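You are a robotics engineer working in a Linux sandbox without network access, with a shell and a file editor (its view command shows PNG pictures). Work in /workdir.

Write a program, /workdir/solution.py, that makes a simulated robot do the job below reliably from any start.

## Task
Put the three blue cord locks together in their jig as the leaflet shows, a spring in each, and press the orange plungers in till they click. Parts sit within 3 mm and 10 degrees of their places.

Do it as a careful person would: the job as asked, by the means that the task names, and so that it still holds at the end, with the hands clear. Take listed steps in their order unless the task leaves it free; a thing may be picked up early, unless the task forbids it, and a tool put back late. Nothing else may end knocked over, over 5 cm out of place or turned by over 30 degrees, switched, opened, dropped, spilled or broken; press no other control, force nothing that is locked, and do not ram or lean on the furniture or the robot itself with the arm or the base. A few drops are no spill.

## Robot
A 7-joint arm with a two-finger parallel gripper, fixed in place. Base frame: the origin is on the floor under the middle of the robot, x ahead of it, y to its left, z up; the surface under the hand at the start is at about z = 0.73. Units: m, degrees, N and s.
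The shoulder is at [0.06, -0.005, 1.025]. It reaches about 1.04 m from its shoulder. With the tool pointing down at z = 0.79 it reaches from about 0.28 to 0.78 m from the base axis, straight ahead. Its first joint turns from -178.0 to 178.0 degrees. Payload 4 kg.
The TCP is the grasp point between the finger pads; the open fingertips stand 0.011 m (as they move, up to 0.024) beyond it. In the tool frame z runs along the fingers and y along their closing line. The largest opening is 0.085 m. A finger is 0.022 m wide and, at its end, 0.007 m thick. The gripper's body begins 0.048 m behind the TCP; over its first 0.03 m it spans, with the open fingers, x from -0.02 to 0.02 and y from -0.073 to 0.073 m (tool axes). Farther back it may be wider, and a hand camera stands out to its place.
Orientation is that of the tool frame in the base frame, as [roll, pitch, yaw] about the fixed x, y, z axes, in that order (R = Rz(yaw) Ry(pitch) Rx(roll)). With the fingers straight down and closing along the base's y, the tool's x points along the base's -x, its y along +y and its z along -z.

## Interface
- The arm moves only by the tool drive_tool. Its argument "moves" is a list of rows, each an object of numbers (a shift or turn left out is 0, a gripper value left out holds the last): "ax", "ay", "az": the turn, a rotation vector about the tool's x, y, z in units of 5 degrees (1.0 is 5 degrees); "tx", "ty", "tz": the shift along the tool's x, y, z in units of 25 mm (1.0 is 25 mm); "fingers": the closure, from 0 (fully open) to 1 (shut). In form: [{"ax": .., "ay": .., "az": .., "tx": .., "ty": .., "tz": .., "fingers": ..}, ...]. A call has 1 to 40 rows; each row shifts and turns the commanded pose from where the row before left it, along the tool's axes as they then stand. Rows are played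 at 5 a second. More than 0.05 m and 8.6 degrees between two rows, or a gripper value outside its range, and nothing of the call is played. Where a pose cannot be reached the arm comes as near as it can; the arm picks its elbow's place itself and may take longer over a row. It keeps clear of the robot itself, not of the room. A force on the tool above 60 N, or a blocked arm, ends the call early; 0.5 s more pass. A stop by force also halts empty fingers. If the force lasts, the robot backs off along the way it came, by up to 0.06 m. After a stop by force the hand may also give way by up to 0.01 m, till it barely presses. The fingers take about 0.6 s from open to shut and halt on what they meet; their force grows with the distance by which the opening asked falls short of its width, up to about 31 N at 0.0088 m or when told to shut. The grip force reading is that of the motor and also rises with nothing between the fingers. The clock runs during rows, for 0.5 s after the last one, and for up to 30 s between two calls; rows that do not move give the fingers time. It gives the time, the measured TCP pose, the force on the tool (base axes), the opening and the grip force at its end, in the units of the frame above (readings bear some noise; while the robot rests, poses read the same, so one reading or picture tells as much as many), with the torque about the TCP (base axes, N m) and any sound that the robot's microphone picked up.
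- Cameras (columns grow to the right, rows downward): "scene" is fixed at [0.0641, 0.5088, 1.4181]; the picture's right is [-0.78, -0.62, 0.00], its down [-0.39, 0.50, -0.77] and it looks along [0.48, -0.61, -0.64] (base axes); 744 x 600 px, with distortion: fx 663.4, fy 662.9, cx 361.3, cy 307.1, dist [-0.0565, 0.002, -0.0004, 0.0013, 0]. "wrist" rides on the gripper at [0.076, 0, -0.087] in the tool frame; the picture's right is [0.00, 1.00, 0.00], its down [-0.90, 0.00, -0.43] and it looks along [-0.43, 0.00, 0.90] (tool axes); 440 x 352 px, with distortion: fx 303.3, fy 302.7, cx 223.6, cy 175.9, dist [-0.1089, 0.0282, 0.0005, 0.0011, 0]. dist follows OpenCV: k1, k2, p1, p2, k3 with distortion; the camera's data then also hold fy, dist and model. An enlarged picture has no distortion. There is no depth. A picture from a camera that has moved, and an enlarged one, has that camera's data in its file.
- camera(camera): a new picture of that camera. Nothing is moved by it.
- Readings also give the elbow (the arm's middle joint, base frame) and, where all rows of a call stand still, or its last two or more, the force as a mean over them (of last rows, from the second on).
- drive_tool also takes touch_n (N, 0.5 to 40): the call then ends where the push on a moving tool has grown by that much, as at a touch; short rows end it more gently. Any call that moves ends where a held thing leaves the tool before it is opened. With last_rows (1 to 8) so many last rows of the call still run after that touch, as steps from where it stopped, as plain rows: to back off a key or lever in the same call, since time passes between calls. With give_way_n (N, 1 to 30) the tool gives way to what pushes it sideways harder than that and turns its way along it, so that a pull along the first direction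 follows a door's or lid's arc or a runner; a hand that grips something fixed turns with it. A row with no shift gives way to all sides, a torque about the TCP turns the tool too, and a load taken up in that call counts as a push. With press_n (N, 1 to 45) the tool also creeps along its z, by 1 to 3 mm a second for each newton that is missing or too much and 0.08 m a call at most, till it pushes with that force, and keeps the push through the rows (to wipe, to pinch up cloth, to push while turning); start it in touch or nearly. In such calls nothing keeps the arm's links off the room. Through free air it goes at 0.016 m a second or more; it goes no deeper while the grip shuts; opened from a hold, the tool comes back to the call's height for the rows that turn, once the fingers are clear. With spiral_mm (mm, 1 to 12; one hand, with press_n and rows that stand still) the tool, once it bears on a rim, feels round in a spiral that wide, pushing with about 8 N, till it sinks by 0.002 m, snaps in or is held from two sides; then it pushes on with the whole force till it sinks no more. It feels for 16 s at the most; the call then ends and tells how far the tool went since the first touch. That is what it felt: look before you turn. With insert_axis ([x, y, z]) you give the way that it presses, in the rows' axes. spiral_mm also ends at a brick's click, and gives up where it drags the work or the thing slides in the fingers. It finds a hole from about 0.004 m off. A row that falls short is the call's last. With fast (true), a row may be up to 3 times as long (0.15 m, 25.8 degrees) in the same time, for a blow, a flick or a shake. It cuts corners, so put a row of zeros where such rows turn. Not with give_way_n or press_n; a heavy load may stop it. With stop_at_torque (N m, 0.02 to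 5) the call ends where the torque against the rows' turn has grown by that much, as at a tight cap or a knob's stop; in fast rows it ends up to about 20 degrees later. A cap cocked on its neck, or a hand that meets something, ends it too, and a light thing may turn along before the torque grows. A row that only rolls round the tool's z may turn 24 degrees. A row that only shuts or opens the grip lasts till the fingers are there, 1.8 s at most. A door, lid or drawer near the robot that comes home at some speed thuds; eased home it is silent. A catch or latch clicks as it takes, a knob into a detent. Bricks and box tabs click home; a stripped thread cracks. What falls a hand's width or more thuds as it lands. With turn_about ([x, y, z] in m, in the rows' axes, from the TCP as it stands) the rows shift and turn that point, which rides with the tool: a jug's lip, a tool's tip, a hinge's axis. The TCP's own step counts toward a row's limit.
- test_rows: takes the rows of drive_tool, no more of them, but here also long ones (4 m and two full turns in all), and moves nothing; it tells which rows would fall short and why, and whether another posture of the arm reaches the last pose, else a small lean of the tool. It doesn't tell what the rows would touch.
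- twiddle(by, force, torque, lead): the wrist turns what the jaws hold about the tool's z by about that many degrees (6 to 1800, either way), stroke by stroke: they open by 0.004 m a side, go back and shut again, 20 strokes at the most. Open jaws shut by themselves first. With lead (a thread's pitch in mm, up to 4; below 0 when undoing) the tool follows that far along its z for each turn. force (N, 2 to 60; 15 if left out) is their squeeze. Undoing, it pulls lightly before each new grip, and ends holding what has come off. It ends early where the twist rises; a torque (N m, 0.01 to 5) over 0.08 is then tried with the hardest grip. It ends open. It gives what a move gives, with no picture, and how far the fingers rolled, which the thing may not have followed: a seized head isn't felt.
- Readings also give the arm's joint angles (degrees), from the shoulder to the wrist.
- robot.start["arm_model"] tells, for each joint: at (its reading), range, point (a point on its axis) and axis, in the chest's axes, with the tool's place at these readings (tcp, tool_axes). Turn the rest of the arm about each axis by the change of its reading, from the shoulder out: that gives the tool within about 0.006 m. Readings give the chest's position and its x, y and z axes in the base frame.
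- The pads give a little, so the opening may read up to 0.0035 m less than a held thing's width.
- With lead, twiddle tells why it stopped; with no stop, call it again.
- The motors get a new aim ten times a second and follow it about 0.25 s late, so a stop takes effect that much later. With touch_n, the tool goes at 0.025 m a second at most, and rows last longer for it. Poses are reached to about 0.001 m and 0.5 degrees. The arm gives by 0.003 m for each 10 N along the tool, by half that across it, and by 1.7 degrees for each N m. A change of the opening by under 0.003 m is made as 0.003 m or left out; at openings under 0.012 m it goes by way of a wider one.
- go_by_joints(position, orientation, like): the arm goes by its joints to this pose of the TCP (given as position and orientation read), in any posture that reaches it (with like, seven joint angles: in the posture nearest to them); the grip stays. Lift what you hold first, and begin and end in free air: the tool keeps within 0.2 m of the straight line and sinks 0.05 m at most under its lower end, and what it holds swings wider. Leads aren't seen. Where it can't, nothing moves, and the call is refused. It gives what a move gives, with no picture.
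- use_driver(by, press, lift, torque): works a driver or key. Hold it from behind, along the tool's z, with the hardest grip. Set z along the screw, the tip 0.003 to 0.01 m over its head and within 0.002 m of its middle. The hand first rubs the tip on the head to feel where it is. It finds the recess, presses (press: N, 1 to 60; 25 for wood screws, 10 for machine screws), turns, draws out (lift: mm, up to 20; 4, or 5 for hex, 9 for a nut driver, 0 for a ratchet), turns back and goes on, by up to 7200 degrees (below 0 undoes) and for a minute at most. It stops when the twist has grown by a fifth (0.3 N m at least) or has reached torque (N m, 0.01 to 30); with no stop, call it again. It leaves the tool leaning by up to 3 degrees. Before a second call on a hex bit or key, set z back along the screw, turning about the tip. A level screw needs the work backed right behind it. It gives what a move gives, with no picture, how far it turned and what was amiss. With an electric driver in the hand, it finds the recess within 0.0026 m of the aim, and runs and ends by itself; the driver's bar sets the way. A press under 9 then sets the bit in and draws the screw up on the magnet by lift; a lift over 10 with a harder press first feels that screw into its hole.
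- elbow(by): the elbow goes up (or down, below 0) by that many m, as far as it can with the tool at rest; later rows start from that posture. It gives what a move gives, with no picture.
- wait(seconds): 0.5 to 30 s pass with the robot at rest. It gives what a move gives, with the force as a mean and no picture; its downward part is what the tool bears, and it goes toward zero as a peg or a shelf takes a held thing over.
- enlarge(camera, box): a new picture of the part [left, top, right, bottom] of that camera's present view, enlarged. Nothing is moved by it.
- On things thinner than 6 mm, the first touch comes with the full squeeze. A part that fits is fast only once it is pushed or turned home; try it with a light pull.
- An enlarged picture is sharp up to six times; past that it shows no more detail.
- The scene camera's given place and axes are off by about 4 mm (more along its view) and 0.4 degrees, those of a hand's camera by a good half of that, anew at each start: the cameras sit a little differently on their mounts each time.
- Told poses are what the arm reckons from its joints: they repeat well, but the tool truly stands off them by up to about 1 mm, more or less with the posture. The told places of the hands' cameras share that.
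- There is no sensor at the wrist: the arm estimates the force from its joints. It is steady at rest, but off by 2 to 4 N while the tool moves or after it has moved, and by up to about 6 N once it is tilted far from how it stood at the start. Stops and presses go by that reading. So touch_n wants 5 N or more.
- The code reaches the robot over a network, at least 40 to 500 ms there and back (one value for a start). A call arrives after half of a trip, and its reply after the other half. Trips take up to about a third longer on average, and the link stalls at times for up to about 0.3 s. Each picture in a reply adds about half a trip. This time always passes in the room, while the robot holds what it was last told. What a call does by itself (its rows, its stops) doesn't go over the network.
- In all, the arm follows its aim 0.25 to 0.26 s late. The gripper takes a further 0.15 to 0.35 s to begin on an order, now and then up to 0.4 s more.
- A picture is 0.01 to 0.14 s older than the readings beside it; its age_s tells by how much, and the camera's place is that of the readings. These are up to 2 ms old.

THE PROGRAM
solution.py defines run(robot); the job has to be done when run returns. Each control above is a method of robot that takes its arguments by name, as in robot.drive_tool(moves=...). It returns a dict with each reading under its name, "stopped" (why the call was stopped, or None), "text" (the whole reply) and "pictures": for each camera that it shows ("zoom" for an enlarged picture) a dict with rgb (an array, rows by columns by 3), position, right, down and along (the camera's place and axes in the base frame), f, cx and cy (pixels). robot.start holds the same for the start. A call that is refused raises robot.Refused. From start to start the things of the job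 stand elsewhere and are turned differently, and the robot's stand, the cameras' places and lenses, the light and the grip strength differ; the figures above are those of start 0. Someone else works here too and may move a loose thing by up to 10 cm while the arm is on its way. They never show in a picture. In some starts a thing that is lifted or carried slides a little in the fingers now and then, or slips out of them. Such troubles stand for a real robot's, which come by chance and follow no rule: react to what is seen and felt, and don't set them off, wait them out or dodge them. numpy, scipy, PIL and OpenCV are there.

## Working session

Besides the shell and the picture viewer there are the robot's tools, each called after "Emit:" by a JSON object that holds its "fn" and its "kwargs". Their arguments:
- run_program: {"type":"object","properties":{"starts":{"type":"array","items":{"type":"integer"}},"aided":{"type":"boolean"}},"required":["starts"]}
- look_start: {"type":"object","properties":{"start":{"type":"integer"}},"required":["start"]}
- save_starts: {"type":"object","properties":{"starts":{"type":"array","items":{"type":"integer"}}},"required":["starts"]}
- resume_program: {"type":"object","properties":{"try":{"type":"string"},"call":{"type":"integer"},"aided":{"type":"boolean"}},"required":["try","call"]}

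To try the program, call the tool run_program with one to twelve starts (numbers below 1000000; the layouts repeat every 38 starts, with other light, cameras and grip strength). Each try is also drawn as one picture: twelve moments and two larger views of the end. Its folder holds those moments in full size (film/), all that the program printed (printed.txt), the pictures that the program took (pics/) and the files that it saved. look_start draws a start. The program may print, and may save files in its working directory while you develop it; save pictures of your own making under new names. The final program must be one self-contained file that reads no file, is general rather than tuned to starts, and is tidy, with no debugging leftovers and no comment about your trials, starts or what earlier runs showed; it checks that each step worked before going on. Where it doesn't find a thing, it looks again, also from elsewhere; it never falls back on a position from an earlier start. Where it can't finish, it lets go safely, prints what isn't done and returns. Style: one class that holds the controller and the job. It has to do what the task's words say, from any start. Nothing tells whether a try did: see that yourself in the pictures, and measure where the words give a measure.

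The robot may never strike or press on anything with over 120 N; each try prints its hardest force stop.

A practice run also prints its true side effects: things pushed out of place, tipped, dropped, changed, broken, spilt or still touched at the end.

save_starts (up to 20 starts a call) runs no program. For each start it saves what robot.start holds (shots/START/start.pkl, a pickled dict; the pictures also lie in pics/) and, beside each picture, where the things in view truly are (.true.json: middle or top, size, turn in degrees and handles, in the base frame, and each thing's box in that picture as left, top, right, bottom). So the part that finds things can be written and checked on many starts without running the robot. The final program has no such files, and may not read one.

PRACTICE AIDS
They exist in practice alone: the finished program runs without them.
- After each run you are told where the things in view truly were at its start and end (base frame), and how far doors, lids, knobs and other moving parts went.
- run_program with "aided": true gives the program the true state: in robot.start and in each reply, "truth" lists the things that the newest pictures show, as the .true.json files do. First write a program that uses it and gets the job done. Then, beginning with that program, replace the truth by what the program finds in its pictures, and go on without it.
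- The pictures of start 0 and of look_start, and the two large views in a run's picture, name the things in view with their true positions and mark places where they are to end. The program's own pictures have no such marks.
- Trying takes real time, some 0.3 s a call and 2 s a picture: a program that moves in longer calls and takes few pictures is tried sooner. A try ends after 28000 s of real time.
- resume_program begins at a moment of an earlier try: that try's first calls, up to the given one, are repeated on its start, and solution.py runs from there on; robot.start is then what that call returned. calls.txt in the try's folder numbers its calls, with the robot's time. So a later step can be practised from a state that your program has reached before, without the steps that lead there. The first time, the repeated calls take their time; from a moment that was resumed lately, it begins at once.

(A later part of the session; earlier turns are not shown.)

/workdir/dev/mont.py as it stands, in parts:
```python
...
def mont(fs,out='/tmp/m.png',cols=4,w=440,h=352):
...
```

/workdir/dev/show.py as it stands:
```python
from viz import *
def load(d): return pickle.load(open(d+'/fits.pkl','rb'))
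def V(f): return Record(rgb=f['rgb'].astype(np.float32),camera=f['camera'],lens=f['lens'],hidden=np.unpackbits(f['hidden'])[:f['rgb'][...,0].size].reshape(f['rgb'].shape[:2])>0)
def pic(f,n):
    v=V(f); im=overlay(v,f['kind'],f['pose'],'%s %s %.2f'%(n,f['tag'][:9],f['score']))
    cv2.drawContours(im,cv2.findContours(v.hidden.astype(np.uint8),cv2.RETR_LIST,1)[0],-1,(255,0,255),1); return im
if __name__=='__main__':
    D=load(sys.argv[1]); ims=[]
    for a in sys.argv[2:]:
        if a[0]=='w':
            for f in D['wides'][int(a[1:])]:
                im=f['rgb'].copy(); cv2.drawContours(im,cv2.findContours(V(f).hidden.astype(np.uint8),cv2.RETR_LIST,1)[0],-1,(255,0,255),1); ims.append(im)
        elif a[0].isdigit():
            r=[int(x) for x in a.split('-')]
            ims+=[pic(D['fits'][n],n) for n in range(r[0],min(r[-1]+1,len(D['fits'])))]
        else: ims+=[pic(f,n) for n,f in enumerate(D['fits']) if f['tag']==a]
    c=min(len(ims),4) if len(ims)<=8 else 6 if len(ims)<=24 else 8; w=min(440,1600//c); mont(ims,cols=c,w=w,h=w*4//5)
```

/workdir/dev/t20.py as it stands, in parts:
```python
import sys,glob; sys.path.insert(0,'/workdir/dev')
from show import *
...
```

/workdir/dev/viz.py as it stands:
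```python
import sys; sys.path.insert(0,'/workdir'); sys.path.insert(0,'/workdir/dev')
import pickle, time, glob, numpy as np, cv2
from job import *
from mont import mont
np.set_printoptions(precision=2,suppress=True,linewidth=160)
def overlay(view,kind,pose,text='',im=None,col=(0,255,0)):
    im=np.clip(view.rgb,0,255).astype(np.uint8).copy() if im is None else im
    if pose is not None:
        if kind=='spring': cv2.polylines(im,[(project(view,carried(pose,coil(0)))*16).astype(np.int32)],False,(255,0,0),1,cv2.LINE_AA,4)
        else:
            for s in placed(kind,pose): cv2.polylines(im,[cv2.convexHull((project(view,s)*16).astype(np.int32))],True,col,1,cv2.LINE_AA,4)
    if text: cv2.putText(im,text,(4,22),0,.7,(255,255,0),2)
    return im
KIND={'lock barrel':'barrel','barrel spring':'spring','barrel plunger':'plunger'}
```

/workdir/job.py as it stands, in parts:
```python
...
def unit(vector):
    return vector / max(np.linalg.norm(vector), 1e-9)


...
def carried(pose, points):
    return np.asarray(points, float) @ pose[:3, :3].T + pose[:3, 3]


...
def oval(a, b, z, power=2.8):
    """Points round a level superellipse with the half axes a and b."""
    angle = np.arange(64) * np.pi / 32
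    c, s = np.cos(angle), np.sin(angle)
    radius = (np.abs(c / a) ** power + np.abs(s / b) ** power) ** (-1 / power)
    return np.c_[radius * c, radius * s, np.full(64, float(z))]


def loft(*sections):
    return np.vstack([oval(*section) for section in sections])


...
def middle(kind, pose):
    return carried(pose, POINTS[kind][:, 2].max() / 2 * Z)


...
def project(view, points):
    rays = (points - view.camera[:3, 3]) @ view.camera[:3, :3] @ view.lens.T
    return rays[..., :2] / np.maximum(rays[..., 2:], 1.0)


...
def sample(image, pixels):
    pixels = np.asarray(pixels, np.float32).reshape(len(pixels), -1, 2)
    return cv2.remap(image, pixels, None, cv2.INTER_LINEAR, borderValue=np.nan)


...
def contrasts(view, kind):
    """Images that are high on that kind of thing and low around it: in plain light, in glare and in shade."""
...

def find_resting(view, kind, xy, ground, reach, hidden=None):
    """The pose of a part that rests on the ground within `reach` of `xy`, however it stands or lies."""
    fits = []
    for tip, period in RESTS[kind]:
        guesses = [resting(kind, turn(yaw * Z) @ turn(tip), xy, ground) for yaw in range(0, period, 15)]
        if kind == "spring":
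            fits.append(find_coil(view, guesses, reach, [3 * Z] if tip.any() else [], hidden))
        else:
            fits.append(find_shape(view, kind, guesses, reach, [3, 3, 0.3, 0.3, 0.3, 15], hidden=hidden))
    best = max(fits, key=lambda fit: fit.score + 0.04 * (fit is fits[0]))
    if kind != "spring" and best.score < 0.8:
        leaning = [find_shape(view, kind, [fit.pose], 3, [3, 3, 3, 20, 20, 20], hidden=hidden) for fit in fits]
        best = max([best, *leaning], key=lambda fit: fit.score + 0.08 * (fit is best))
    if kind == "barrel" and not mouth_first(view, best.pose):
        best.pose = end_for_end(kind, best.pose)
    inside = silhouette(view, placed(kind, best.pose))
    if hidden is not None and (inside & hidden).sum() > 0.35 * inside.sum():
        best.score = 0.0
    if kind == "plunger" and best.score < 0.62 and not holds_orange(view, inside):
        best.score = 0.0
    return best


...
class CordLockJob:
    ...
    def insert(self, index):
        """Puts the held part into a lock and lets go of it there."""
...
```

Emit:
{"fn": "run_program", "kwargs": {"starts": [1,18,6,33,21,25,29,37,36,9]}}

```text
start 1: the program ran to its end; ended at 911 s after 592 calls; force stops 0; side effects: none; picture: runs/027_start1/film.png
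truly, at the start (base frame, m): lock barrel middle [0.58, 0.182, 0.748], turned -125.0 degrees; barrel spring middle [0.57, -0.058, 0.738], turned -62.0 degrees; lock barrel middle [0.711, -0.063, 0.748], turned -29.0 degrees; barrel spring middle [0.475, 0.008, 0.738], turned -141.0 degrees; lock barrel middle [0.731, 0.05, 0.748], turned 4.0 degrees; barrel spring middle [0.575, 0.038, 0.738], turned -89.0 degrees; barrel plunger middle [0.548, -0.188, 0.746], turned -98.0 degrees; barrel plunger middle [0.569, -0.006, 0.746], turned -90.0 degrees; barrel plunger middle [0.487, 0.083, 0.746], turned 12.0 degrees; red buckle socket middle [0.633, 0.448, 0.736], turned -82.0 degrees; black buckle clip middle [0.511, 0.524, 0.736], turned -102.0 degrees; yellow buckle clip middle [0.606, 0.531, 0.736], turned -80.0 degrees; peg block middle [0.502, -0.019, 0.739], turned -100.0 degrees; green buckle socket middle [0.723, 0.532, 0.736], turned -96.0 degrees; barrel lock leaflet middle [0.881, 0.095, 0.863], turned -95.0 degrees; yellow cord toggle middle [0.503, 0.635, 0.747], turned -40.0 degrees
truly, at the end (base frame, m): lock barrel middle [0.658, 0.086, 0.756], turned 91.0 degrees; lock barrel middle [0.658, 0.03, 0.756], turned -90.0 degrees; lock barrel middle [0.658, -0.025, 0.756], turned 91.0 degrees; barrel plunger middle [0.658, 0.03, 0.773], turned -90.0 degrees; barrel plunger middle [0.658, -0.025, 0.773], turned -90.0 degrees; barrel plunger middle [0.658, 0.086, 0.773], turned -90.0 degrees; barrel lock leaflet middle [0.881, 0.095, 0.863], turned -95.0 degrees; peg block middle [0.502, -0.019, 0.739], turned -100.0 degrees; red buckle socket middle [0.633, 0.448, 0.736], turned -82.0 degrees; box of d rings middle [0.968, -0.182, 0.83], turned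 -87.0 degrees; box of cord ends middle [0.968, -0.182, 0.79], turned -92.0 degrees; box of barrels middle [0.968, -0.182, 0.75], turned -90.0 degrees
DROP barrel 2 [ 0.2 -0.7] 804
Setback: the barrel left the fingers
DROP spring 1 [-2.   3.8] 790
Setback: the spring left the fingers
DROP plunger 1 [2.2 1.3] 799
Setback: the plunger left the fingers
All three cord locks are together.
end t911 real 788 cpu 62

start 18: the program ran to its end; ended at 1035 s after 585 calls; force stops 0; side effects: none; picture: runs/027_start18/film.png
truly, at the start (base frame, m): lock barrel middle [0.517, 0.145, 0.748], turned 141.0 degrees; barrel spring middle [0.389, -0.066, 0.738], turned 95.0 degrees; lock barrel middle [0.741, -0.143, 0.748], turned -96.0 degrees; barrel spring middle [0.56, -0.046, 0.738], turned 99.0 degrees; lock barrel middle [0.656, 0.062, 0.748], turned -35.0 degrees; barrel spring middle [0.512, 0.097, 0.738], turned 144.0 degrees; barrel plunger middle [0.485, -0.203, 0.746], turned 130.0 degrees; barrel plunger middle [0.589, -0.152, 0.746], turned 50.0 degrees; barrel plunger middle [0.498, -0.125, 0.746], turned -44.0 degrees; peg block middle [0.472, 0.041, 0.739], turned -102.0 degrees
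truly, at the end (base frame, m): lock barrel middle [0.608, 0.03, 0.756], turned 90.0 degrees; lock barrel middle [0.608, 0.085, 0.756], turned -91.0 degrees; lock barrel middle [0.608, -0.025, 0.756], turned -90.0 degrees; barrel plunger middle [0.608, 0.085, 0.773], turned 89.0 degrees; barrel plunger middle [0.608, -0.025, 0.773], turned 90.0 degrees; barrel plunger middle [0.608, 0.03, 0.773], turned -90.0 degrees; peg block middle [0.472, 0.041, 0.739], turned -102.0 degrees; barrel lock leaflet middle [0.86, 0.125, 0.863], turned -89.0 degrees; red buckle socket middle [0.583, 0.448, 0.736], turned -82.0 degrees; box of d rings middle [0.918, -0.182, 0.83], turned -87.0 degrees; box of cord ends middle [0.918, -0.182, 0.79], turned -92.0 degrees; box of barrels middle [0.918, -0.182, 0.75], turned -90.0 degrees
Setback: a barrel is not where it was
DROP barrel 2 [-16.5  -5.6] 781
Setback: the barrel left the fingers
DROP spring 1 [5.5 5.4] 793
Setback: the spring left the fingers
DROP plunger 2 [-8.7  7.1] 826
Setback: the plunger left the fingers
Setback: the plunger left the fingers
All three cord locks are together.
end t1035 real 863 cpu 70

start 6: the program ran to its end; ended at 1095 s after 704 calls; force stops 0; side effects: none; picture: runs/027_start6/film.png
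truly, at the start (base frame, m): lock barrel middle [0.613, 0.25, 0.748], turned -28.0 degrees; barrel spring middle [0.562, 0.193, 0.738], turned 83.0 degrees; lock barrel middle [0.688, -0.022, 0.748], turned -167.0 degrees; barrel spring middle [0.867, -0.185, 0.738], turned -114.0 degrees; lock barrel middle [0.83, 0.33, 0.748], turned -50.0 degrees; barrel spring middle [0.779, 0.02, 0.746], turned 166.0 degrees; barrel plunger middle [0.585, -0.171, 0.746], turned -167.0 degrees; barrel plunger middle [0.55, 0.052, 0.746], turned -61.0 degrees; barrel plunger middle [0.747, -0.117, 0.746], turned -166.0 degrees; peg block middle [0.628, 0.03, 0.739], turned -90.0 degrees
truly, at the end (base frame, m): lock barrel middle [0.758, 0.085, 0.756], turned -90.0 degrees; lock barrel middle [0.758, -0.025, 0.756], turned -91.0 degrees; lock barrel middle [0.758, 0.03, 0.756], turned -91.0 degrees; barrel plunger middle [0.758, 0.085, 0.773], turned -89.0 degrees; barrel plunger middle [0.758, 0.03, 0.773], turned -90.0 degrees; barrel plunger middle [0.758, -0.025, 0.773], turned -92.0 degrees; peg block middle [0.628, 0.03, 0.739], turned -90.0 degrees; barrel lock leaflet middle [0.986, 0.11, 0.863], turned -90.0 degrees; red buckle socket middle [0.733, 0.448, 0.736], turned -82.0 degrees; box of d rings middle [1.068, -0.182, 0.83], turned -87.0 degrees; box of cord ends middle [1.068, -0.182, 0.79], turned -92.0 degrees; box of barrels middle [1.068, -0.182, 0.75], turned -90.0 degrees
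DROP barrel 1 [-0.8 -3.3] 793
Setback: the barrel left the fingers
Setback: a barrel is not where it was
DROP spring 2 [2.7 6.9] 819
Setback: the spring left the fingers
DROP plunger 2 [-1.8  1. ] 808
Setback: the plunger left the fingers
Setback: the plunger left the fingers
All three cord locks are together.
end t1095 real 942 cpu 80

start 33: the program ran to its end; ended at 899 s after 628 calls; force stops 0; side effects: none; picture: runs/027_start33/film.png
truly, at the start (base frame, m): lock barrel middle [0.775, 0.156, 0.748], turned -107.0 degrees; barrel spring middle [0.634, 0.295, 0.738], turned -52.0 degrees; lock barrel middle [0.644, -0.039, 0.748], turned -154.0 degrees; barrel spring middle [0.709, 0.164, 0.744], turned 178.0 degrees; lock barrel middle [0.686, 0.274, 0.748], turned -106.0 degrees; barrel spring middle [0.811, 0.265, 0.738], turned -66.0 degrees; barrel plunger middle [0.632, 0.091, 0.746], turned 174.0 degrees; barrel plunger middle [0.516, 0.099, 0.746], turned -79.0 degrees; barrel plunger middle [0.587, 0.186, 0.746], turned -21.0 degrees
truly, at the end (base frame, m): lock barrel middle [0.708, 0.08, 0.756], turned -90.0 degrees; lock barrel middle [0.708, 0.025, 0.756], turned -90.0 degrees; lock barrel middle [0.708, 0.136, 0.756], turned 90.0 degrees; barrel plunger middle [0.708, 0.136, 0.773], turned 91.0 degrees; barrel plunger middle [0.708, 0.08, 0.773], turned -89.0 degrees; barrel plunger middle [0.708, 0.025, 0.773], turned -89.0 degrees; peg block middle [0.578, 0.08, 0.739], turned -90.0 degrees; barrel lock leaflet middle [0.952, 0.156, 0.863], turned -93.0 degrees; red buckle socket middle [0.683, 0.498, 0.736], turned -82.0 degrees; box of d rings middle [1.018, -0.132, 0.83], turned -87.0 degrees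; box of cord ends middle [1.018, -0.132, 0.79], turned -92.0 degrees
DROP barrel 1 [-2.1 -2.8] 795
Setback: the barrel left the fingers
DROP spring 1 [ 4.2 -8.3] 817
Setback: the spring left the fingers
DROP plunger 0 [-1.6  1.4] 823
Setback: the plunger left the fingers
All three cord locks are together.
end t898 real 807 cpu 76

start 21: the program ran to its end; ended at 966 s after 658 calls; force stops 0; side effects: none; picture: runs/027_start21/film.png
truly, at the start (base frame, m): lock barrel middle [0.5, 0.296, 0.748], turned -74.0 degrees; barrel spring middle [0.62, 0.027, 0.738], turned -138.0 degrees; lock barrel middle [0.75, 0.014, 0.748], turned -135.0 degrees; barrel spring middle [0.528, 0.209, 0.738], turned -148.0 degrees; lock barrel middle [0.806, 0.063, 0.748], turned 178.0 degrees; barrel spring middle [0.828, -0.091, 0.738], turned -114.0 degrees; barrel plunger middle [0.639, -0.115, 0.746], turned 37.0 degrees; barrel plunger middle [0.576, 0.194, 0.746], turned 88.0 degrees; barrel plunger middle [0.515, 0.074, 0.746], turned 163.0 degrees; peg block middle [0.578, 0.03, 0.739], turned -90.0 degrees
truly, at the end (base frame, m): lock barrel middle [0.708, -0.025, 0.756], turned -90.0 degrees; lock barrel middle [0.708, 0.084, 0.756], turned 90.0 degrees; lock barrel middle [0.708, 0.03, 0.756], turned -90.0 degrees; barrel plunger middle [0.708, -0.025, 0.773], turned 90.0 degrees; barrel plunger middle [0.708, 0.03, 0.773], turned 90.0 degrees; barrel plunger middle [0.708, 0.084, 0.773], turned 90.0 degrees; peg block middle [0.578, 0.03, 0.739], turned -90.0 degrees; barrel lock leaflet middle [0.967, 0.095, 0.863], turned -87.0 degrees; red buckle socket middle [0.683, 0.448, 0.736], turned -82.0 degrees; box of barrels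 middle [1.018, -0.182, 0.75], turned -90.0 degrees
DROP barrel 0 [ 7.  32.2] 789
Setback: the barrel left the fingers
Setback: a barrel is not where it was
DROP spring 0 [ 4.  -8.4] 812
Setback: the spring left the fingers
DROP plunger 1 [ -3.9 -14.4] 818
Setback: the plunger left the fingers
All three cord locks are together.
end t966 real 891 cpu 82

start 25: the program ran to its end; ended at 789 s after 538 calls; force stops 0; side effects: none; picture: runs/027_start25/film.png
truly, at the start (base frame, m): lock barrel middle [0.774, 0.066, 0.748], turned 135.0 degrees; barrel spring middle [0.502, -0.149, 0.738], turned 142.0 degrees; lock barrel middle [0.506, 0.218, 0.748], turned -13.0 degrees; barrel spring middle [0.677, 0.266, 0.738], turned -131.0 degrees; lock barrel middle [0.599, 0.159, 0.748], turned -54.0 degrees; barrel spring middle [0.595, -0.081, 0.738], turned -75.0 degrees; barrel plunger middle [0.526, -0.108, 0.746], turned -158.0 degrees; barrel plunger middle [0.652, -0.096, 0.746], turned -153.0 degrees; barrel plunger middle [0.768, -0.078, 0.746], turned 101.0 degrees; peg block middle [0.528, 0.08, 0.739], turned -90.0 degrees
truly, at the end (base frame, m): lock barrel middle [0.658, 0.135, 0.756], turned 90.0 degrees; lock barrel middle [0.658, 0.08, 0.756], turned -90.0 degrees; lock barrel middle [0.658, 0.026, 0.756], turned -89.0 degrees; barrel plunger middle [0.658, 0.08, 0.773], turned -90.0 degrees; barrel plunger middle [0.658, 0.026, 0.773], turned -89.0 degrees; barrel plunger middle [0.658, 0.135, 0.773], turned -89.0 degrees; peg block middle [0.527, 0.08, 0.739], turned -90.0 degrees; barrel lock leaflet middle [0.911, 0.14, 0.863], turned -91.0 degrees; box of d rings middle [0.968, -0.132, 0.83], turned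 -87.0 degrees; box of cord ends middle [0.968, -0.132, 0.79], turned -92.0 degrees; box of barrels middle [0.968, -0.132, 0.75], turned -90.0 degrees
DROP barrel 1 [25.4 17.5] 788
Setback: the barrel left the fingers
Setback: the barrel left the fingers
Setback: a barrel is not where it was
DROP spring 0 [-0.8  1. ] 820
Setback: the spring left the fingers
DROP plunger 1 [-16.1  15.9] 794
Setback: the plunger left the fingers
All three cord locks are together.
end t789 real 675 cpu 57

start 29: the program ran to its end; ended at 786 s after 561 calls; force stops 0; side effects: none; picture: runs/027_start29/film.png
truly, at the start (base frame, m): lock barrel middle [0.699, 0.091, 0.748], turned -46.0 degrees; barrel spring middle [0.605, 0.005, 0.746], turned 106.0 degrees; lock barrel middle [0.575, 0.325, 0.748], turned -119.0 degrees; barrel spring middle [0.556, -0.041, 0.738], turned -62.0 degrees; lock barrel middle [0.668, -0.006, 0.748], turned -69.0 degrees; barrel spring middle [0.509, -0.209, 0.738], turned -18.0 degrees; barrel plunger middle [0.598, -0.147, 0.746], turned -93.0 degrees; barrel plunger middle [0.46, -0.086, 0.746], turned -88.0 degrees; barrel plunger middle [0.664, -0.132, 0.746], turned -121.0 degrees; peg block middle [0.478, 0.03, 0.739], turned -90.0 degrees; barrel lock leaflet middle [0.843, 0.114, 0.863], turned -86.0 degrees
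truly, at the end (base frame, m): lock barrel middle [0.608, -0.025, 0.756], turned -91.0 degrees; lock barrel middle [0.608, 0.085, 0.756], turned -90.0 degrees; lock barrel middle [0.608, 0.03, 0.756], turned 90.0 degrees; barrel plunger middle [0.608, -0.025, 0.773], turned -90.0 degrees; barrel plunger middle [0.608, 0.03, 0.773], turned -89.0 degrees; barrel plunger middle [0.608, 0.085, 0.773], turned -92.0 degrees; peg block middle [0.478, 0.03, 0.739], turned -90.0 degrees; barrel lock leaflet middle [0.843, 0.114, 0.863], turned -86.0 degrees; red buckle socket middle [0.583, 0.448, 0.736], turned -82.0 degrees; box of d rings middle [0.918, -0.182, 0.83], turned -87.0 degrees; box of cord ends middle [0.918, -0.182, 0.79], turned -92.0 degrees; box of barrels middle [0.918, -0.182, 0.75], turned -90.0 degrees
Setback: the spring left the fingers
DROP barrel 0 [-2.9  7. ] 786
Setback: the barrel left the fingers
Setback: the spring left the fingers
DROP plunger 0 [ 2.9 -4. ] 796
Setback: the plunger left the fingers
Setback: the plunger left the fingers
All three cord locks are together.
end t786 real 734 cpu 60

start 37: the program ran to its end; ended at 916 s after 618 calls; force stops 0; side effects: none; picture: runs/027_start37/film.png
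truly, at the start (base frame, m): lock barrel middle [0.62, 0.088, 0.748], turned 19.0 degrees; barrel spring middle [0.626, -0.032, 0.738], turned -175.0 degrees; lock barrel middle [0.501, -0.104, 0.748], turned 165.0 degrees; barrel spring middle [0.636, 0.038, 0.738], turned 116.0 degrees; lock barrel middle [0.526, 0.086, 0.748], turned -63.0 degrees; barrel spring middle [0.657, 0.25, 0.738], turned 89.0 degrees; barrel plunger middle [0.768, -0.001, 0.746], turned 4.0 degrees; barrel plunger middle [0.644, -0.26, 0.746], turned 71.0 degrees; barrel plunger middle [0.574, 0.145, 0.746], turned 53.0 degrees; peg block middle [0.578, -0.02, 0.739], turned -90.0 degrees
truly, at the end (base frame, m): lock barrel middle [0.708, 0.035, 0.756], turned -90.0 degrees; lock barrel middle [0.708, -0.02, 0.756], turned 90.0 degrees; lock barrel middle [0.708, -0.075, 0.756], turned -90.0 degrees; barrel plunger middle [0.708, -0.075, 0.773], turned 89.0 degrees; barrel plunger middle [0.708, -0.02, 0.773], turned 88.0 degrees; barrel plunger middle [0.708, 0.035, 0.773], turned 87.0 degrees; peg block middle [0.578, -0.02, 0.739], turned -90.0 degrees; barrel lock leaflet middle [0.978, 0.083, 0.863], turned -92.0 degrees; red buckle socket middle [0.683, 0.398, 0.736], turned -82.0 degrees; box of d rings middle [1.018, -0.232, 0.83], turned -87.0 degrees; box of cord ends middle [1.018, -0.232, 0.79], turned -92.0 degrees; box of barrels middle [1.018, -0.232, 0.75], turned -90.0 degrees
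DROP barrel 0 [ 3.6 -0.3] 766
Setback: the barrel left the fingers
Setback: the barrel left the fingers
Setback: the spring left the fingers
Setback: the plunger left the fingers
DROP plunger 1 [4.8 6.5] 808
Setback: the plunger left the fingers
All three cord locks are together.
end t916 real 869 cpu 69

start 36: the program ran to its end; ended at 1253 s after 813 calls; force stops 0; side effects: none; picture: runs/027_start36/film.png
truly, at the start (base frame, m): lock barrel middle [0.502, -0.102, 0.748], turned 139.0 degrees; barrel spring middle [0.686, -0.232, 0.738], turned 22.0 degrees; lock barrel middle [0.638, 0.218, 0.748], turned -10.0 degrees; barrel spring middle [0.622, 0.099, 0.738], turned 38.0 degrees; lock barrel middle [0.665, -0.096, 0.748], turned 12.0 degrees; barrel spring middle [0.813, 0.097, 0.738], turned -154.0 degrees; barrel plunger middle [0.618, -0.217, 0.746], turned 76.0 degrees; barrel plunger middle [0.648, -0.363, 0.746], turned 0.0 degrees; barrel plunger middle [0.743, -0.321, 0.746], turned 71.0 degrees; black buckle clip middle [0.561, 0.424, 0.736], turned -102.0 degrees; yellow buckle clip middle [0.656, 0.431, 0.736], turned -80.0 degrees; red buckle socket middle [0.683, 0.348, 0.736], turned -82.0 degrees; yellow cord toggle middle [0.553, 0.535, 0.747], turned -40.0 degrees; green buckle socket middle [0.773, 0.432, 0.736], turned -96.0 degrees
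truly, at the end (base frame, m): lock barrel middle [0.708, -0.125, 0.756], turned 90.0 degrees; lock barrel middle [0.708, -0.07, 0.756], turned -90.0 degrees; barrel spring middle [0.636, -0.102, 0.736], turned -63.0 degrees; lock barrel middle [0.688, 0.129, 0.748], turned 96.0 degrees; barrel plunger middle [0.649, -0.183, 0.746], turned 83.0 degrees; barrel plunger middle [0.708, -0.125, 0.773], turned -88.0 degrees; barrel plunger middle [0.708, -0.07, 0.773], turned 90.0 degrees; peg block middle [0.578, -0.07, 0.739], turned -90.0 degrees; barrel lock leaflet middle [0.967, 0.006, 0.863], turned -85.0 degrees; box of d rings middle [1.018, -0.282, 0.83], turned -87.0 degrees; box of cord ends middle [1.018, -0.282, 0.79], turned -92.0 degrees; box of barrels middle [1.018, -0.282, 0.75], turned -90.0 degrees; box of eyelets middle [1.018, -0.365, 0.83], turned -91.0 degrees; box of sliders middle [1.018, -0.365, 0.79], turned -88.0 degrees
DROP barrel 0 [-17.1  13.7] 773
Setback: the barrel left the fingers
Setback: the barrel left the fingers
DROP spring 1 [-17.3 -15.5] 793
Setback: the spring left the fingers
Setback: the plunger left the fingers
Not done: lock 3 lacks its barrel, spring, plunger.
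end t1253 real 1159 cpu 135

start 9: the program ran to its end; ended at 1026 s after 632 calls; force stops 0; side effects: none; picture: runs/027_start9/film.png
truly, at the start (base frame, m): lock barrel middle [0.511, -0.046, 0.748], turned -79.0 degrees; barrel spring middle [0.623, -0.242, 0.738], turned -131.0 degrees; lock barrel middle [0.656, 0.333, 0.748], turned 22.0 degrees; barrel spring middle [0.725, 0.27, 0.738], turned -156.0 degrees; lock barrel middle [0.75, 0.178, 0.748], turned -174.0 degrees; barrel spring middle [0.695, -0.094, 0.738], turned -178.0 degrees; barrel plunger middle [0.771, -0.023, 0.746], turned -50.0 degrees; barrel plunger middle [0.56, -0.188, 0.746], turned 76.0 degrees; barrel plunger middle [0.653, 0.111, 0.746], turned -98.0 degrees; peg block middle [0.578, 0.03, 0.739], turned -90.0 degrees; red buckle socket middle [0.683, 0.448, 0.736], turned -82.0 degrees; black buckle clip middle [0.561, 0.524, 0.736], turned -102.0 degrees
truly, at the end (base frame, m): lock barrel middle [0.708, 0.085, 0.756], turned -90.0 degrees; lock barrel middle [0.708, 0.03, 0.756], turned 89.0 degrees; lock barrel middle [0.708, -0.025, 0.756], turned -90.0 degrees; barrel plunger middle [0.708, -0.025, 0.773], turned -88.0 degrees; barrel plunger middle [0.708, 0.085, 0.773], turned 90.0 degrees; barrel plunger middle [0.708, 0.03, 0.773], turned -93.0 degrees; peg block middle [0.578, 0.03, 0.739], turned -90.0 degrees; barrel lock leaflet middle [0.968, 0.104, 0.863], turned -88.0 degrees; red buckle socket middle [0.683, 0.448, 0.736], turned -82.0 degrees; box of d rings middle [1.018, -0.182, 0.83], turned -87.0 degrees; box of cord ends middle [1.018, -0.182, 0.79], turned -92.0 degrees; box of barrels middle [1.018, -0.182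, 0.75], turned -90.0 degrees
DROP barrel 1 [ 3.6 -1. ] 788
Setback: the barrel left the fingers
DROP spring 1 [  8.3 -31.8] 817
Setback: the spring left the fingers
Setback: the spring left the fingers
Setback: the plunger left the fingers
All three cord locks are together.
end t1026 real 908 cpu 88
```

```bash
cd /workdir; grep -n 'barrel\|!!\|DROP\|look_again\|make_room\|drag' runs/027_start36/log.txt | grep -v 'measure_grip\|seated' | cut -c1-170 | sed -n 1,110p
```

```text
38:t50 check_spot barrel[665. -95.]
39:    #33 check_spot barrel 0.91 [665.5 -95.  730. ] ax[0.0, -0.0, 1.0] h12
40:t56 check_spot barrel[ 501. -101.]
41:    #34 check_spot barrel 0.93 [ 501.8 -101.2  730. ] ax[-0.0, -0.0, 1.0] h139
42:t58 check_spot barrel[638. 219.]
43:    #35 check_spot barrel 0.93 [638.1 219.1 730. ] ax[-0.0, -0.0, 1.0] h170
57:   plan_grasp barrel [665.6 -95.1 754. ] yaw/tilt [12.3  0. ] w 19 gap 8 direct True rest 0 cost 0.3
58:t88 pick barrel[665.6 -95.  748. ]
62:    #43 pick barrel 0.75 [665.  -95.4 730. ] ax[-0.0, 0.0, 1.0] h12
63:    #44 pick barrel 0.80 [664.9 -95.2 730. ] ax[-0.0, -0.0, 1.0] h13
64:   plan_grasp barrel [664.9 -95.3 754. ] yaw/tilt [12.6  0. ] w 19 gap 8 direct True rest 0 cost 0.1
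65:  DROP barrel 0 [-17.1  13.7] 773
67:t117 check_lock barrel 0
69:t119 search_near barrel[ 690.9 -110.5]
71:t123 check_spot barrel[ 650. -134.]
72:    #46 check_spot barrel 0.75 [ 661.9 -123.4  739.5] ax[-0.69, -0.72, -0.0] h136
73:   plan_grasp barrel [ 646.7 -139.3  739. ] yaw/tilt [46.2 45. ] w 26 gap 8 direct False rest 0 cost 7.4
74:   plan_grasp barrel [ 501.7 -101.2  754. ] yaw/tilt [-40.9   0. ] w 19 gap 8 direct True rest 0 cost 0.5
75:t126 pick barrel[ 501.8 -101.2  748. ]
83:    #50 pick barrel 0.91 [ 501.6 -101.6  730. ] ax[-0.0, -0.0, 1.0] h139
84:    #51 pick barrel 0.95 [ 501.5 -101.4  730. ] ax[-0.0, 0.0, 1.0] h139
85:   plan_grasp barrel [ 501.5 -101.3  754. ] yaw/tilt [-41.4   0. ] w 19 gap 8 direct True rest 0 cost 0.1
97:t164 check_lock barrel 0
99:   plan_grasp barrel [ 646.7 -139.3  739. ] yaw/tilt [226.2 -45. ] w 26 gap 8 direct False rest 0 cost 7.6
100:   plan_grasp barrel [638.1 219.  754. ] yaw/tilt [-10.4   0. ] w 19 gap 8 direct True rest 0 cost 0.3
101:t166 pick barrel[638.1 219.1 748. ]
103:    #60 pick barrel 0.93 [637.8 218.9 730. ] ax[-0.0, -0.0, 1.0] h170
104:    #61 pick barrel 0.93 [637.3 218.9 730. ] ax[-0.0, -0.0, 1.0] h170
105:   plan_grasp barrel [637.3 218.9 754. ] yaw/tilt [-10.3   0. ] w 19 gap 8 direct True rest 0 cost 0.1
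118:t208 check_lock barrel 1
120:   plan_grasp barrel [ 646.7 -139.3  739. ] yaw/tilt [226.2 -45. ] w 26 gap 8 direct False rest 0 cost 7.6
121:t210 pick barrel[ 649.5 -136.4  739.5]
123:    #70 pick barrel 0.80 [ 662.9 -123.7  739.5] ax[-0.69, -0.72, 0.0] h136
124:    #71 pick barrel 0.91 [ 663.1 -123.3  739.4] ax[-0.7, -0.72, 0.0] h136
125:   plan_grasp barrel [ 647.8 -139.1  739. ] yaw/tilt [225.9 -45. ] w 26 gap 8 direct False rest 0 cost 7.4
136:   plan_grasp barrel [ 547.6 -209.2  754.2] yaw/tilt [-24.2   0. ] w 19 gap 8 direct True rest 0 cost 0.3
137:t257 pick barrel[ 547.8 -209.3  748.2]
139:    #78 pick barrel 0.94 [ 549.7 -204.6  730. ] ax[-0.0, -0.0, 1.0] h156
140:    #79 pick barrel 0.95 [ 549.3 -204.5  730. ] ax[-0.0, 0.0, 1.0] h155
141:   plan_grasp barrel [ 549.3 -204.5  754. ] yaw/tilt [-24.6   0. ] w 19 gap 8 direct True rest 0 cost 0.0
144:  !! insert RuntimeError('the barrel left the fingers') [707.3 -13.1 852.3] [17.2, 62.1, 52.4, 54.1, -45.7, 80.6, -66.7]
146:t288 check_lock barrel 2
148:t289 search_near barrel[707.5 -13.3]
150:t294 check_spot barrel[652.  73.]
151:    #81 check_spot barrel 0.93 [652.6  71.7 766. ] ax[-0.0, 0.0, -1.0] h91
152:   plan_grasp barrel [652.6  71.7 746. ] yaw/tilt [-88.9 -45. ] w 19 gap 8 direct False rest -90 cost 6.4
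153:t297 pick barrel[652.6  71.7 748. ]
155:    #82 pick barrel 0.92 [652.9  71.5 766. ] ax[0.0, 0.0, -1.0] h92
156:    #83 pick barrel 0.93 [652.6  71.9 765.9] ax[0.0, 0.0, -1.0] h91
157:   plan_grasp barrel [652.6  71.9 745.9] yaw/tilt [-89.2 -45. ] w 19 gap 8 direct False rest -90 cost 6.4
168:   plan_grasp barrel [688.6 126.8 738.3] yaw/tilt [-78.6 -40. ] w 19 gap 8 direct False rest 0 cost 6.5
169:t336 pick barrel[687.8 130.7 742.9]
171:    #90 pick barrel 0.93 [693.4 113.1 741.6] ax[-0.2, 0.98, -0.01] h-167
172:    #91 pick barrel 0.95 [693.  113.6 741.8] ax[-0.21, 0.98, 0.0] h-169
173:   plan_grasp barrel [688.4 135.1 739. ] yaw/tilt [-78.1  45. ] w 19 gap 8 direct False rest 0 cost 6.4
177:    #93 pick barrel 0.90 [685.5 147.7 743.2] ax[0.22, -0.97, -0.05] h175
178:    #94 pick barrel 0.83 [692.9 113.1 742.9] ax[-0.21, 0.98, -0.0] h-84
179:   plan_grasp barrel [688.3 134.6 739. ] yaw/tilt [-77.9  45. ] w 19 gap 8 direct False rest 0 cost 6.4
190:   plan_grasp barrel [687.7 131.3 754.6] yaw/tilt [-77.6   0. ] w 19 gap 8 direct True rest 0 cost 0.3
191:t383 pick barrel[687.8 130.7 748.6]
193:    #101 pick barrel 0.92 [687.6 130.9 766. ] ax[0.0, 0.0, -1.0] h106
194:    #102 pick barrel 0.94 [687.6 131.3 766. ] ax[-0.0, 0.0, -1.0] h106
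195:   plan_grasp barrel [687.5 131.3 746. ] yaw/tilt [-74.4 -45. ] w 19 gap 8 direct False rest -90 cost 6.4
197:    #103 pick barrel 0.92 [687.4 130.9 766. ] ax[-0.0, 0.0, -1.0] h106
198:    #104 pick barrel 0.94 [687.3 131.4 765.9] ax[-0.0, 0.0, -1.0] h106
199:   plan_grasp barrel [687.3 131.4 745.9] yaw/tilt [-74.3 -45. ] w 19 gap 8 direct False rest -90 cost 6.3
210:   plan_grasp barrel [688.6 126.8 738.3] yaw/tilt [-78.7 -40. ] w 19 gap 8 direct False rest 0 cost 6.5
211:t426 pick barrel[687.8 130.7 742.9]
213:    #111 pick barrel 0.90 [684.  147.3 741.9] ax[0.21, -0.98, -0.01] h14
214:    #112 pick barrel 0.82 [691.1 111.3 742.9] ax[-0.21, 0.98, 0.0] h47
215:   plan_grasp barrel [686.5 132.8 739. ] yaw/tilt [-78.  45.] w 19 gap 8 direct False rest 0 cost 6.4
217:    #113 pick barrel 0.87 [691.2 111.4 741. ] ax[-0.22, 0.97, 0.06] h36
218:    #114 pick barrel 0.84 [683.  147.3 742.9] ax[0.2, -0.98, 0.0] h-60
219:   plan_grasp barrel [687.4 125.8 738.3] yaw/tilt [-78.4 -40. ] w 19 gap 8 direct False rest 0 cost 6.5
221:    #115 pick barrel 0.91 [691.4 111.8 741.8] ax[-0.21, 0.98, 0.0] h12
222:    #116 pick barrel 0.83 [691.1 111.3 742.9] ax[-0.21, 0.98, 0.0] h66
223:   plan_grasp barrel [686.5 132.9 739. ] yaw/tilt [-78.  45.] w 19 gap 8 direct False rest 0 cost 6.4
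235:   plan_grasp barrel [687.7 131.3 754.5] yaw/tilt [-78.   0.] w 19 gap 8 direct True rest 0 cost 0.3
236:t486 pick barrel[687.8 130.7 748.6]
238:    #123 pick barrel 0.90 [687.4 130.8 766. ] ax[0.0, 0.0, -1.0] h98
239:    #124 pick barrel 0.93 [687.8 131.4 766. ] ax[0.0, 0.0, -1.0] h98
240:   plan_grasp barrel [687.8 131.4 746. ] yaw/tilt [-82.2 -45. ] w 19 gap 8 direct False rest -90 cost 6.4
242:    #125 pick barrel 0.92 [687.7 130.5 766. ] ax[0.0, 0.0, -1.0] h98
243:    #126 pick barrel 0.93 [687.9 130.9 765.9] ax[-0.0, 0.0, -1.0] h98
244:   plan_grasp barrel [687.9 130.9 745.9] yaw/tilt [-82.2 -45. ] w 19 gap 8 direct False rest -90 cost 6.4
255:   plan_grasp barrel [688.6 126.8 738.3] yaw/tilt [-78.3 -40. ] w 19 gap 8 direct False rest 0 cost 6.5
256:t531 pick barrel[687.8 130.7 742.9]
258:    #133 pick barrel 0.91 [690.4 113.2 741.6] ax[-0.21, 0.98, 0.0] h14
259:    #134 pick barrel 0.82 [690.3 112.7 742.9] ax[-0.21, 0.98, 0.0] h49
260:   plan_grasp barrel [685.7 134.2 739. ] yaw/tilt [-77.8  45. ] w 19 gap 8 direct False rest 0 cost 6.4
262:    #135 pick barrel 0.87 [682.6 147.9 742.9] ax[0.22, -0.97, -0.06] h34
263:    #136 pick barrel 0.84 [682.5 148.7 742.9] ax[0.2, -0.98, 0.0] h-55
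264:   plan_grasp barrel [687.  127.1 738.3] yaw/tilt [-78.2 -40. ] w 19 gap 8 direct False rest 0 cost 6.5
266:    #137 pick barrel 0.90 [682.8 148.4 742. ] ax[0.21, -0.98, -0.01] h14
267:    #138 pick barrel 0.83 [690.2 112.7 742.9] ax[-0.21, 0.98, 0.0] h74
268:   plan_grasp barrel [685.5 134.2 739. ] yaw/tilt [-77.7  45. ] w 19 gap 8 direct False rest 0 cost 6.4
279:   plan_grasp barrel [687.6 131.2 754.5] yaw/tilt [-77.3   0. ] w 19 gap 8 direct True rest 0 cost 0.3
280:t595 pick barrel[687.8 130.7 748.6]
282:    #145 pick barrel 0.90 [687.8 130.3 766. ] ax[0.0, 0.0, -1.0] h99
283:    #146 pick barrel 0.93 [687.6 130.5 766. ] ax[-0.0, 0.0, -1.0] h99
284:   plan_grasp barrel [687.6 130.6 746. ] yaw/tilt [-81.3 -45. ] w 19 gap 8 direct False rest -90 cost 6.4
286:    #147 pick barrel 0.92 [687.7 130.1 766. ] ax[0.0, 0.0, -1.0] h99
287:    #148 pick barrel 0.93 [687.8 130.3 765.9] ax[-0.0, 0.0, -1.0] h99
288:   plan_grasp barrel [687.8 130.4 745.9] yaw/tilt [-81.3 -45. ] w 19 gap 8 direct False rest -90 cost 6.4
299:   plan_grasp barrel [688.6 126.8 738.3] yaw/tilt [-78.1 -40. ] w 19 gap 8 direct False rest 0 cost 6.5
300:t642 pick barrel[687.8 130.7 742.9]
302:    #155 pick barrel 0.80 [690.4 111.3 742.9] ax[-0.21, 0.98, -0.0] h-4
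303:    #156 pick barrel 0.82 [690.1 111.4 742.9] ax[-0.21, 0.98, 0.0] h57
304:   plan_grasp barrel [685.6 132.9 739. ] yaw/tilt [-78.1  45. ] w 19 gap 8 direct False rest 0 cost 6.4
306:    #157 pick barrel 0.87 [682.7 146.8 743. ] ax[0.22, -0.97, -0.06] h35
```

```bash
cd /workdir; python3 dev/show.py runs/027_start36 90-91 93-94 111-114 46 70-71 101
```

```text
(no output)
```

View /tmp/m.png

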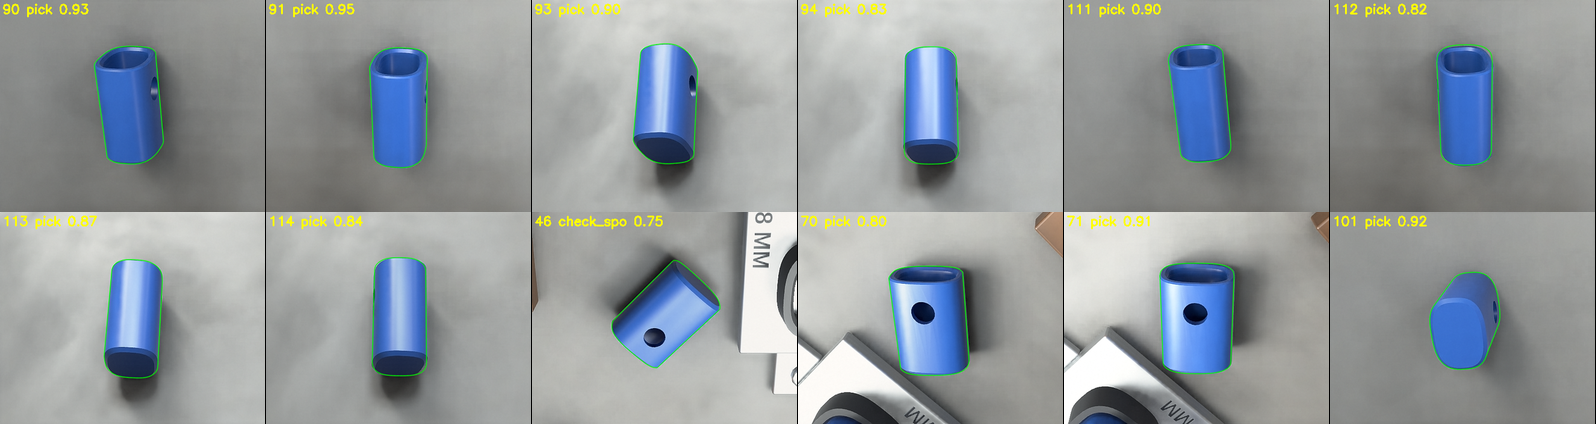

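```bash
cd /workdir; cat > dev/t21.py <<'E'
import sys,glob; sys.path.insert(0,'/workdir/dev')
from show import *
import pickle,os
if not os.path.exists('/tmp/lying.pkl'):
    L=[]
    for d in sorted(glob.glob('runs/02[0-9]*')):
        try: D=load(d)
        except Exception: continue
        for n,f in enumerate(D['fits']):
            if f['kind']=='barrel' and f['fn']=='find_resting' and f['score']>.6 and f['pose'][2,2]<.7:
                f['name']=d[5:]+'#%d'%n; L.append(f)
    pickle.dump(L,open('/tmp/lying.pkl','wb'))
L=pickle.load(open('/tmp/lying.pkl','rb'))
def terms(view,pose):
    blue = contrasts(view, "barrel")[0]
    def level(points):
        return np.median(np.nan_to_num(sample(blue, project(view, carried(pose, points)))))
    sight=unit(view.camera[:3,3]-middle('barrel',pose))@pose[:3,:3]
    end=36*(sight[2]>0)
    ratio=level(oval(5,3,end))/max(level(oval(11.2,7.9,end)),1)
    inner=np.nan_to_num(sample(blue, project(view, carried(pose, loft((8,5,end),(6,3.7,end),(3,2,end))))))
    spread=np.subtract(*np.percentile(inner,[90,10]))/max(level(oval(11.2,7.9,end)),1)
    hole = oval(2.5, 2.5, 0)[:, [0, 2, 1]] + 9.3*Y*np.sign(sight[1])
    a,b=level(hole+26*Z),level(hole+10*Z)
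    return sight,ratio,spread,(b-a)/max(a,b,1)
R=[(f,)+terms(V(f),f['pose']) for f in L]
if __name__=='__main__':
    import matplotlib; matplotlib.use('Agg'); import matplotlib.pyplot as plt
    fig,ax=plt.subplots(1,3,figsize=(16,5))
    S=np.array([r[1] for r in R]); ra,sp,h=np.array([r[2:] for r in R]).T
    ax[0].scatter(abs(S[:,1]),h,s=8); ax[0].set_title('hole vs facing')
    c=np.where(abs(S[:,1])>.5,np.where(S[:,2]>0,'b','r'),'g')
    ax[1].scatter(abs(S[:,2]),ra,c=c,s=8); ax[1].set_ylim(0,1.6); ax[1].set_title('ratio; blue mouth, red foot, green no hole')
    ax[2].scatter(abs(S[:,2]),sp,c=c,s=8); ax[2].set_ylim(0,1.6)
    plt.savefig('/tmp/m.png',dpi=90); print(len(R))
E
python3 dev/t21.py
```

```text
Traceback (most recent call last):
  File "/workdir/dev/t21.py", line 28, in <module>
    import matplotlib; matplotlib.use('Agg'); import matplotlib.pyplot as plt
    ^^^^^^^^^^^^^^^^^
ModuleNotFoundError: No module named 'matplotlib'
```

View /tmp/m.png

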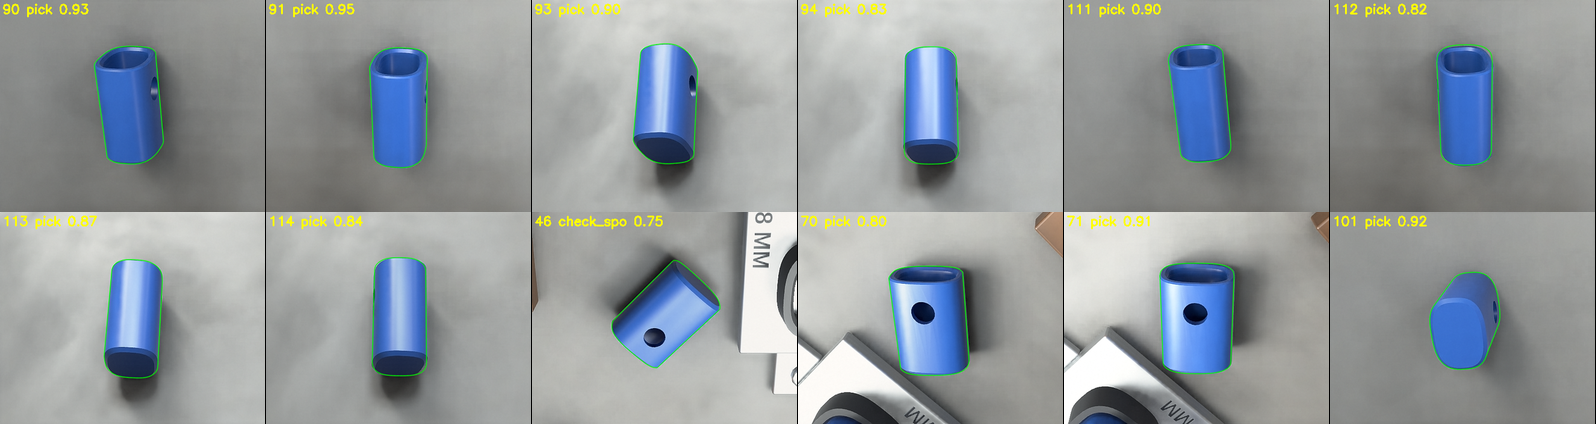

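```bash
cd /workdir; python3 - <<'E'
import sys; sys.path.insert(0,'dev')
from t21 import *
S=np.array([r[1] for r in R]); ra,sp,h=np.array([r[2:] for r in R]).T
np.set_printoptions(precision=2,suppress=True,linewidth=200)
q=[0,5,50,95,100]
for lo,hi in((0,.15),(.15,.3),(.3,.5),(.5,1.01)):
    m=(abs(S[:,1])>=lo)&(abs(S[:,1])<hi); print('hole facing',lo,hi,m.sum(),np.percentile(h[m],q))
for lo,hi in((0,.15),(.15,.25),(.25,.4),(.4,.6),(.6,1.01)):
    for nm,sg in(('mouth',1),('foot',-1)):
        m=(abs(S[:,2])>=lo)&(abs(S[:,2])<hi)&(abs(S[:,1])>.5)&(S[:,2]*sg>0)&(h>.3)
        if m.sum(): print(nm,lo,hi,m.sum(),'ratio',np.percentile(ra[m],q),'spread',np.percentile(sp[m],q))
ims=[]
for (f,s,a,b,c) in R:
    if abs(s[1])<.4 and f['pose'][2,2]>-.7:
        im=pic(f,''); cv2.putText(im,'z%.2f r%.2f s%.2f h%.2f'%(s[2],a,b,c),(5,im.shape[0]-10),0,.8,(255,255,0),2); ims.append(im)
print(len(ims)); mont(ims[::max(1,len(ims)//32)][:40],cols=8,w=200,h=160)
E
```

```text
hole facing 0 0.15 48 [0.   0.02 0.09 0.58 0.63]
hole facing 0.15 0.3 24 [-0.27 -0.26  0.    0.32  0.4 ]
hole facing 0.3 0.5 27 [0.   0.   0.06 0.59 0.6 ]
hole facing 0.5 1.01 217 [0.   0.47 0.69 0.89 0.96]
mouth 0 0.15 13 ratio [1.04 1.06 1.31 1.47 1.48] spread [0.1  0.13 0.34 0.51 0.51]
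foot 0 0.15 15 ratio [1.03 1.04 1.24 1.39 1.46] spread [0.17 0.2  0.32 1.16 1.39]
mouth 0.15 0.25 11 ratio [0.99 1.05 1.22 1.48 1.54] spread [0.2  0.21 0.38 0.57 0.57]
foot 0.15 0.25 9 ratio [0.86 0.87 1.03 1.13 1.13] spread [0.21 0.24 0.45 0.61 0.62]
mouth 0.25 0.4 77 ratio [0.48 0.72 0.99 1.19 1.44] spread [0.13 0.16 0.36 0.71 1.42]
foot 0.25 0.4 26 ratio [0.86 0.92 1.02 1.11 1.13] spread [0.12 0.13 0.18 0.27 0.37]
mouth 0.4 0.6 52 ratio [0.36 0.5  0.87 1.11 1.25] spread [ 0.21  0.22  0.35  0.77 17.63]
foot 0.4 0.6 3 ratio [1.01 1.01 1.05 1.07 1.07] spread [0.05 0.05 0.08 0.11 0.11]
mouth 0.6 1.01 4 ratio [0.52 0.53 0.59 0.63 0.63] spread [0.56 0.57 0.64 0.69 0.69]
63
```

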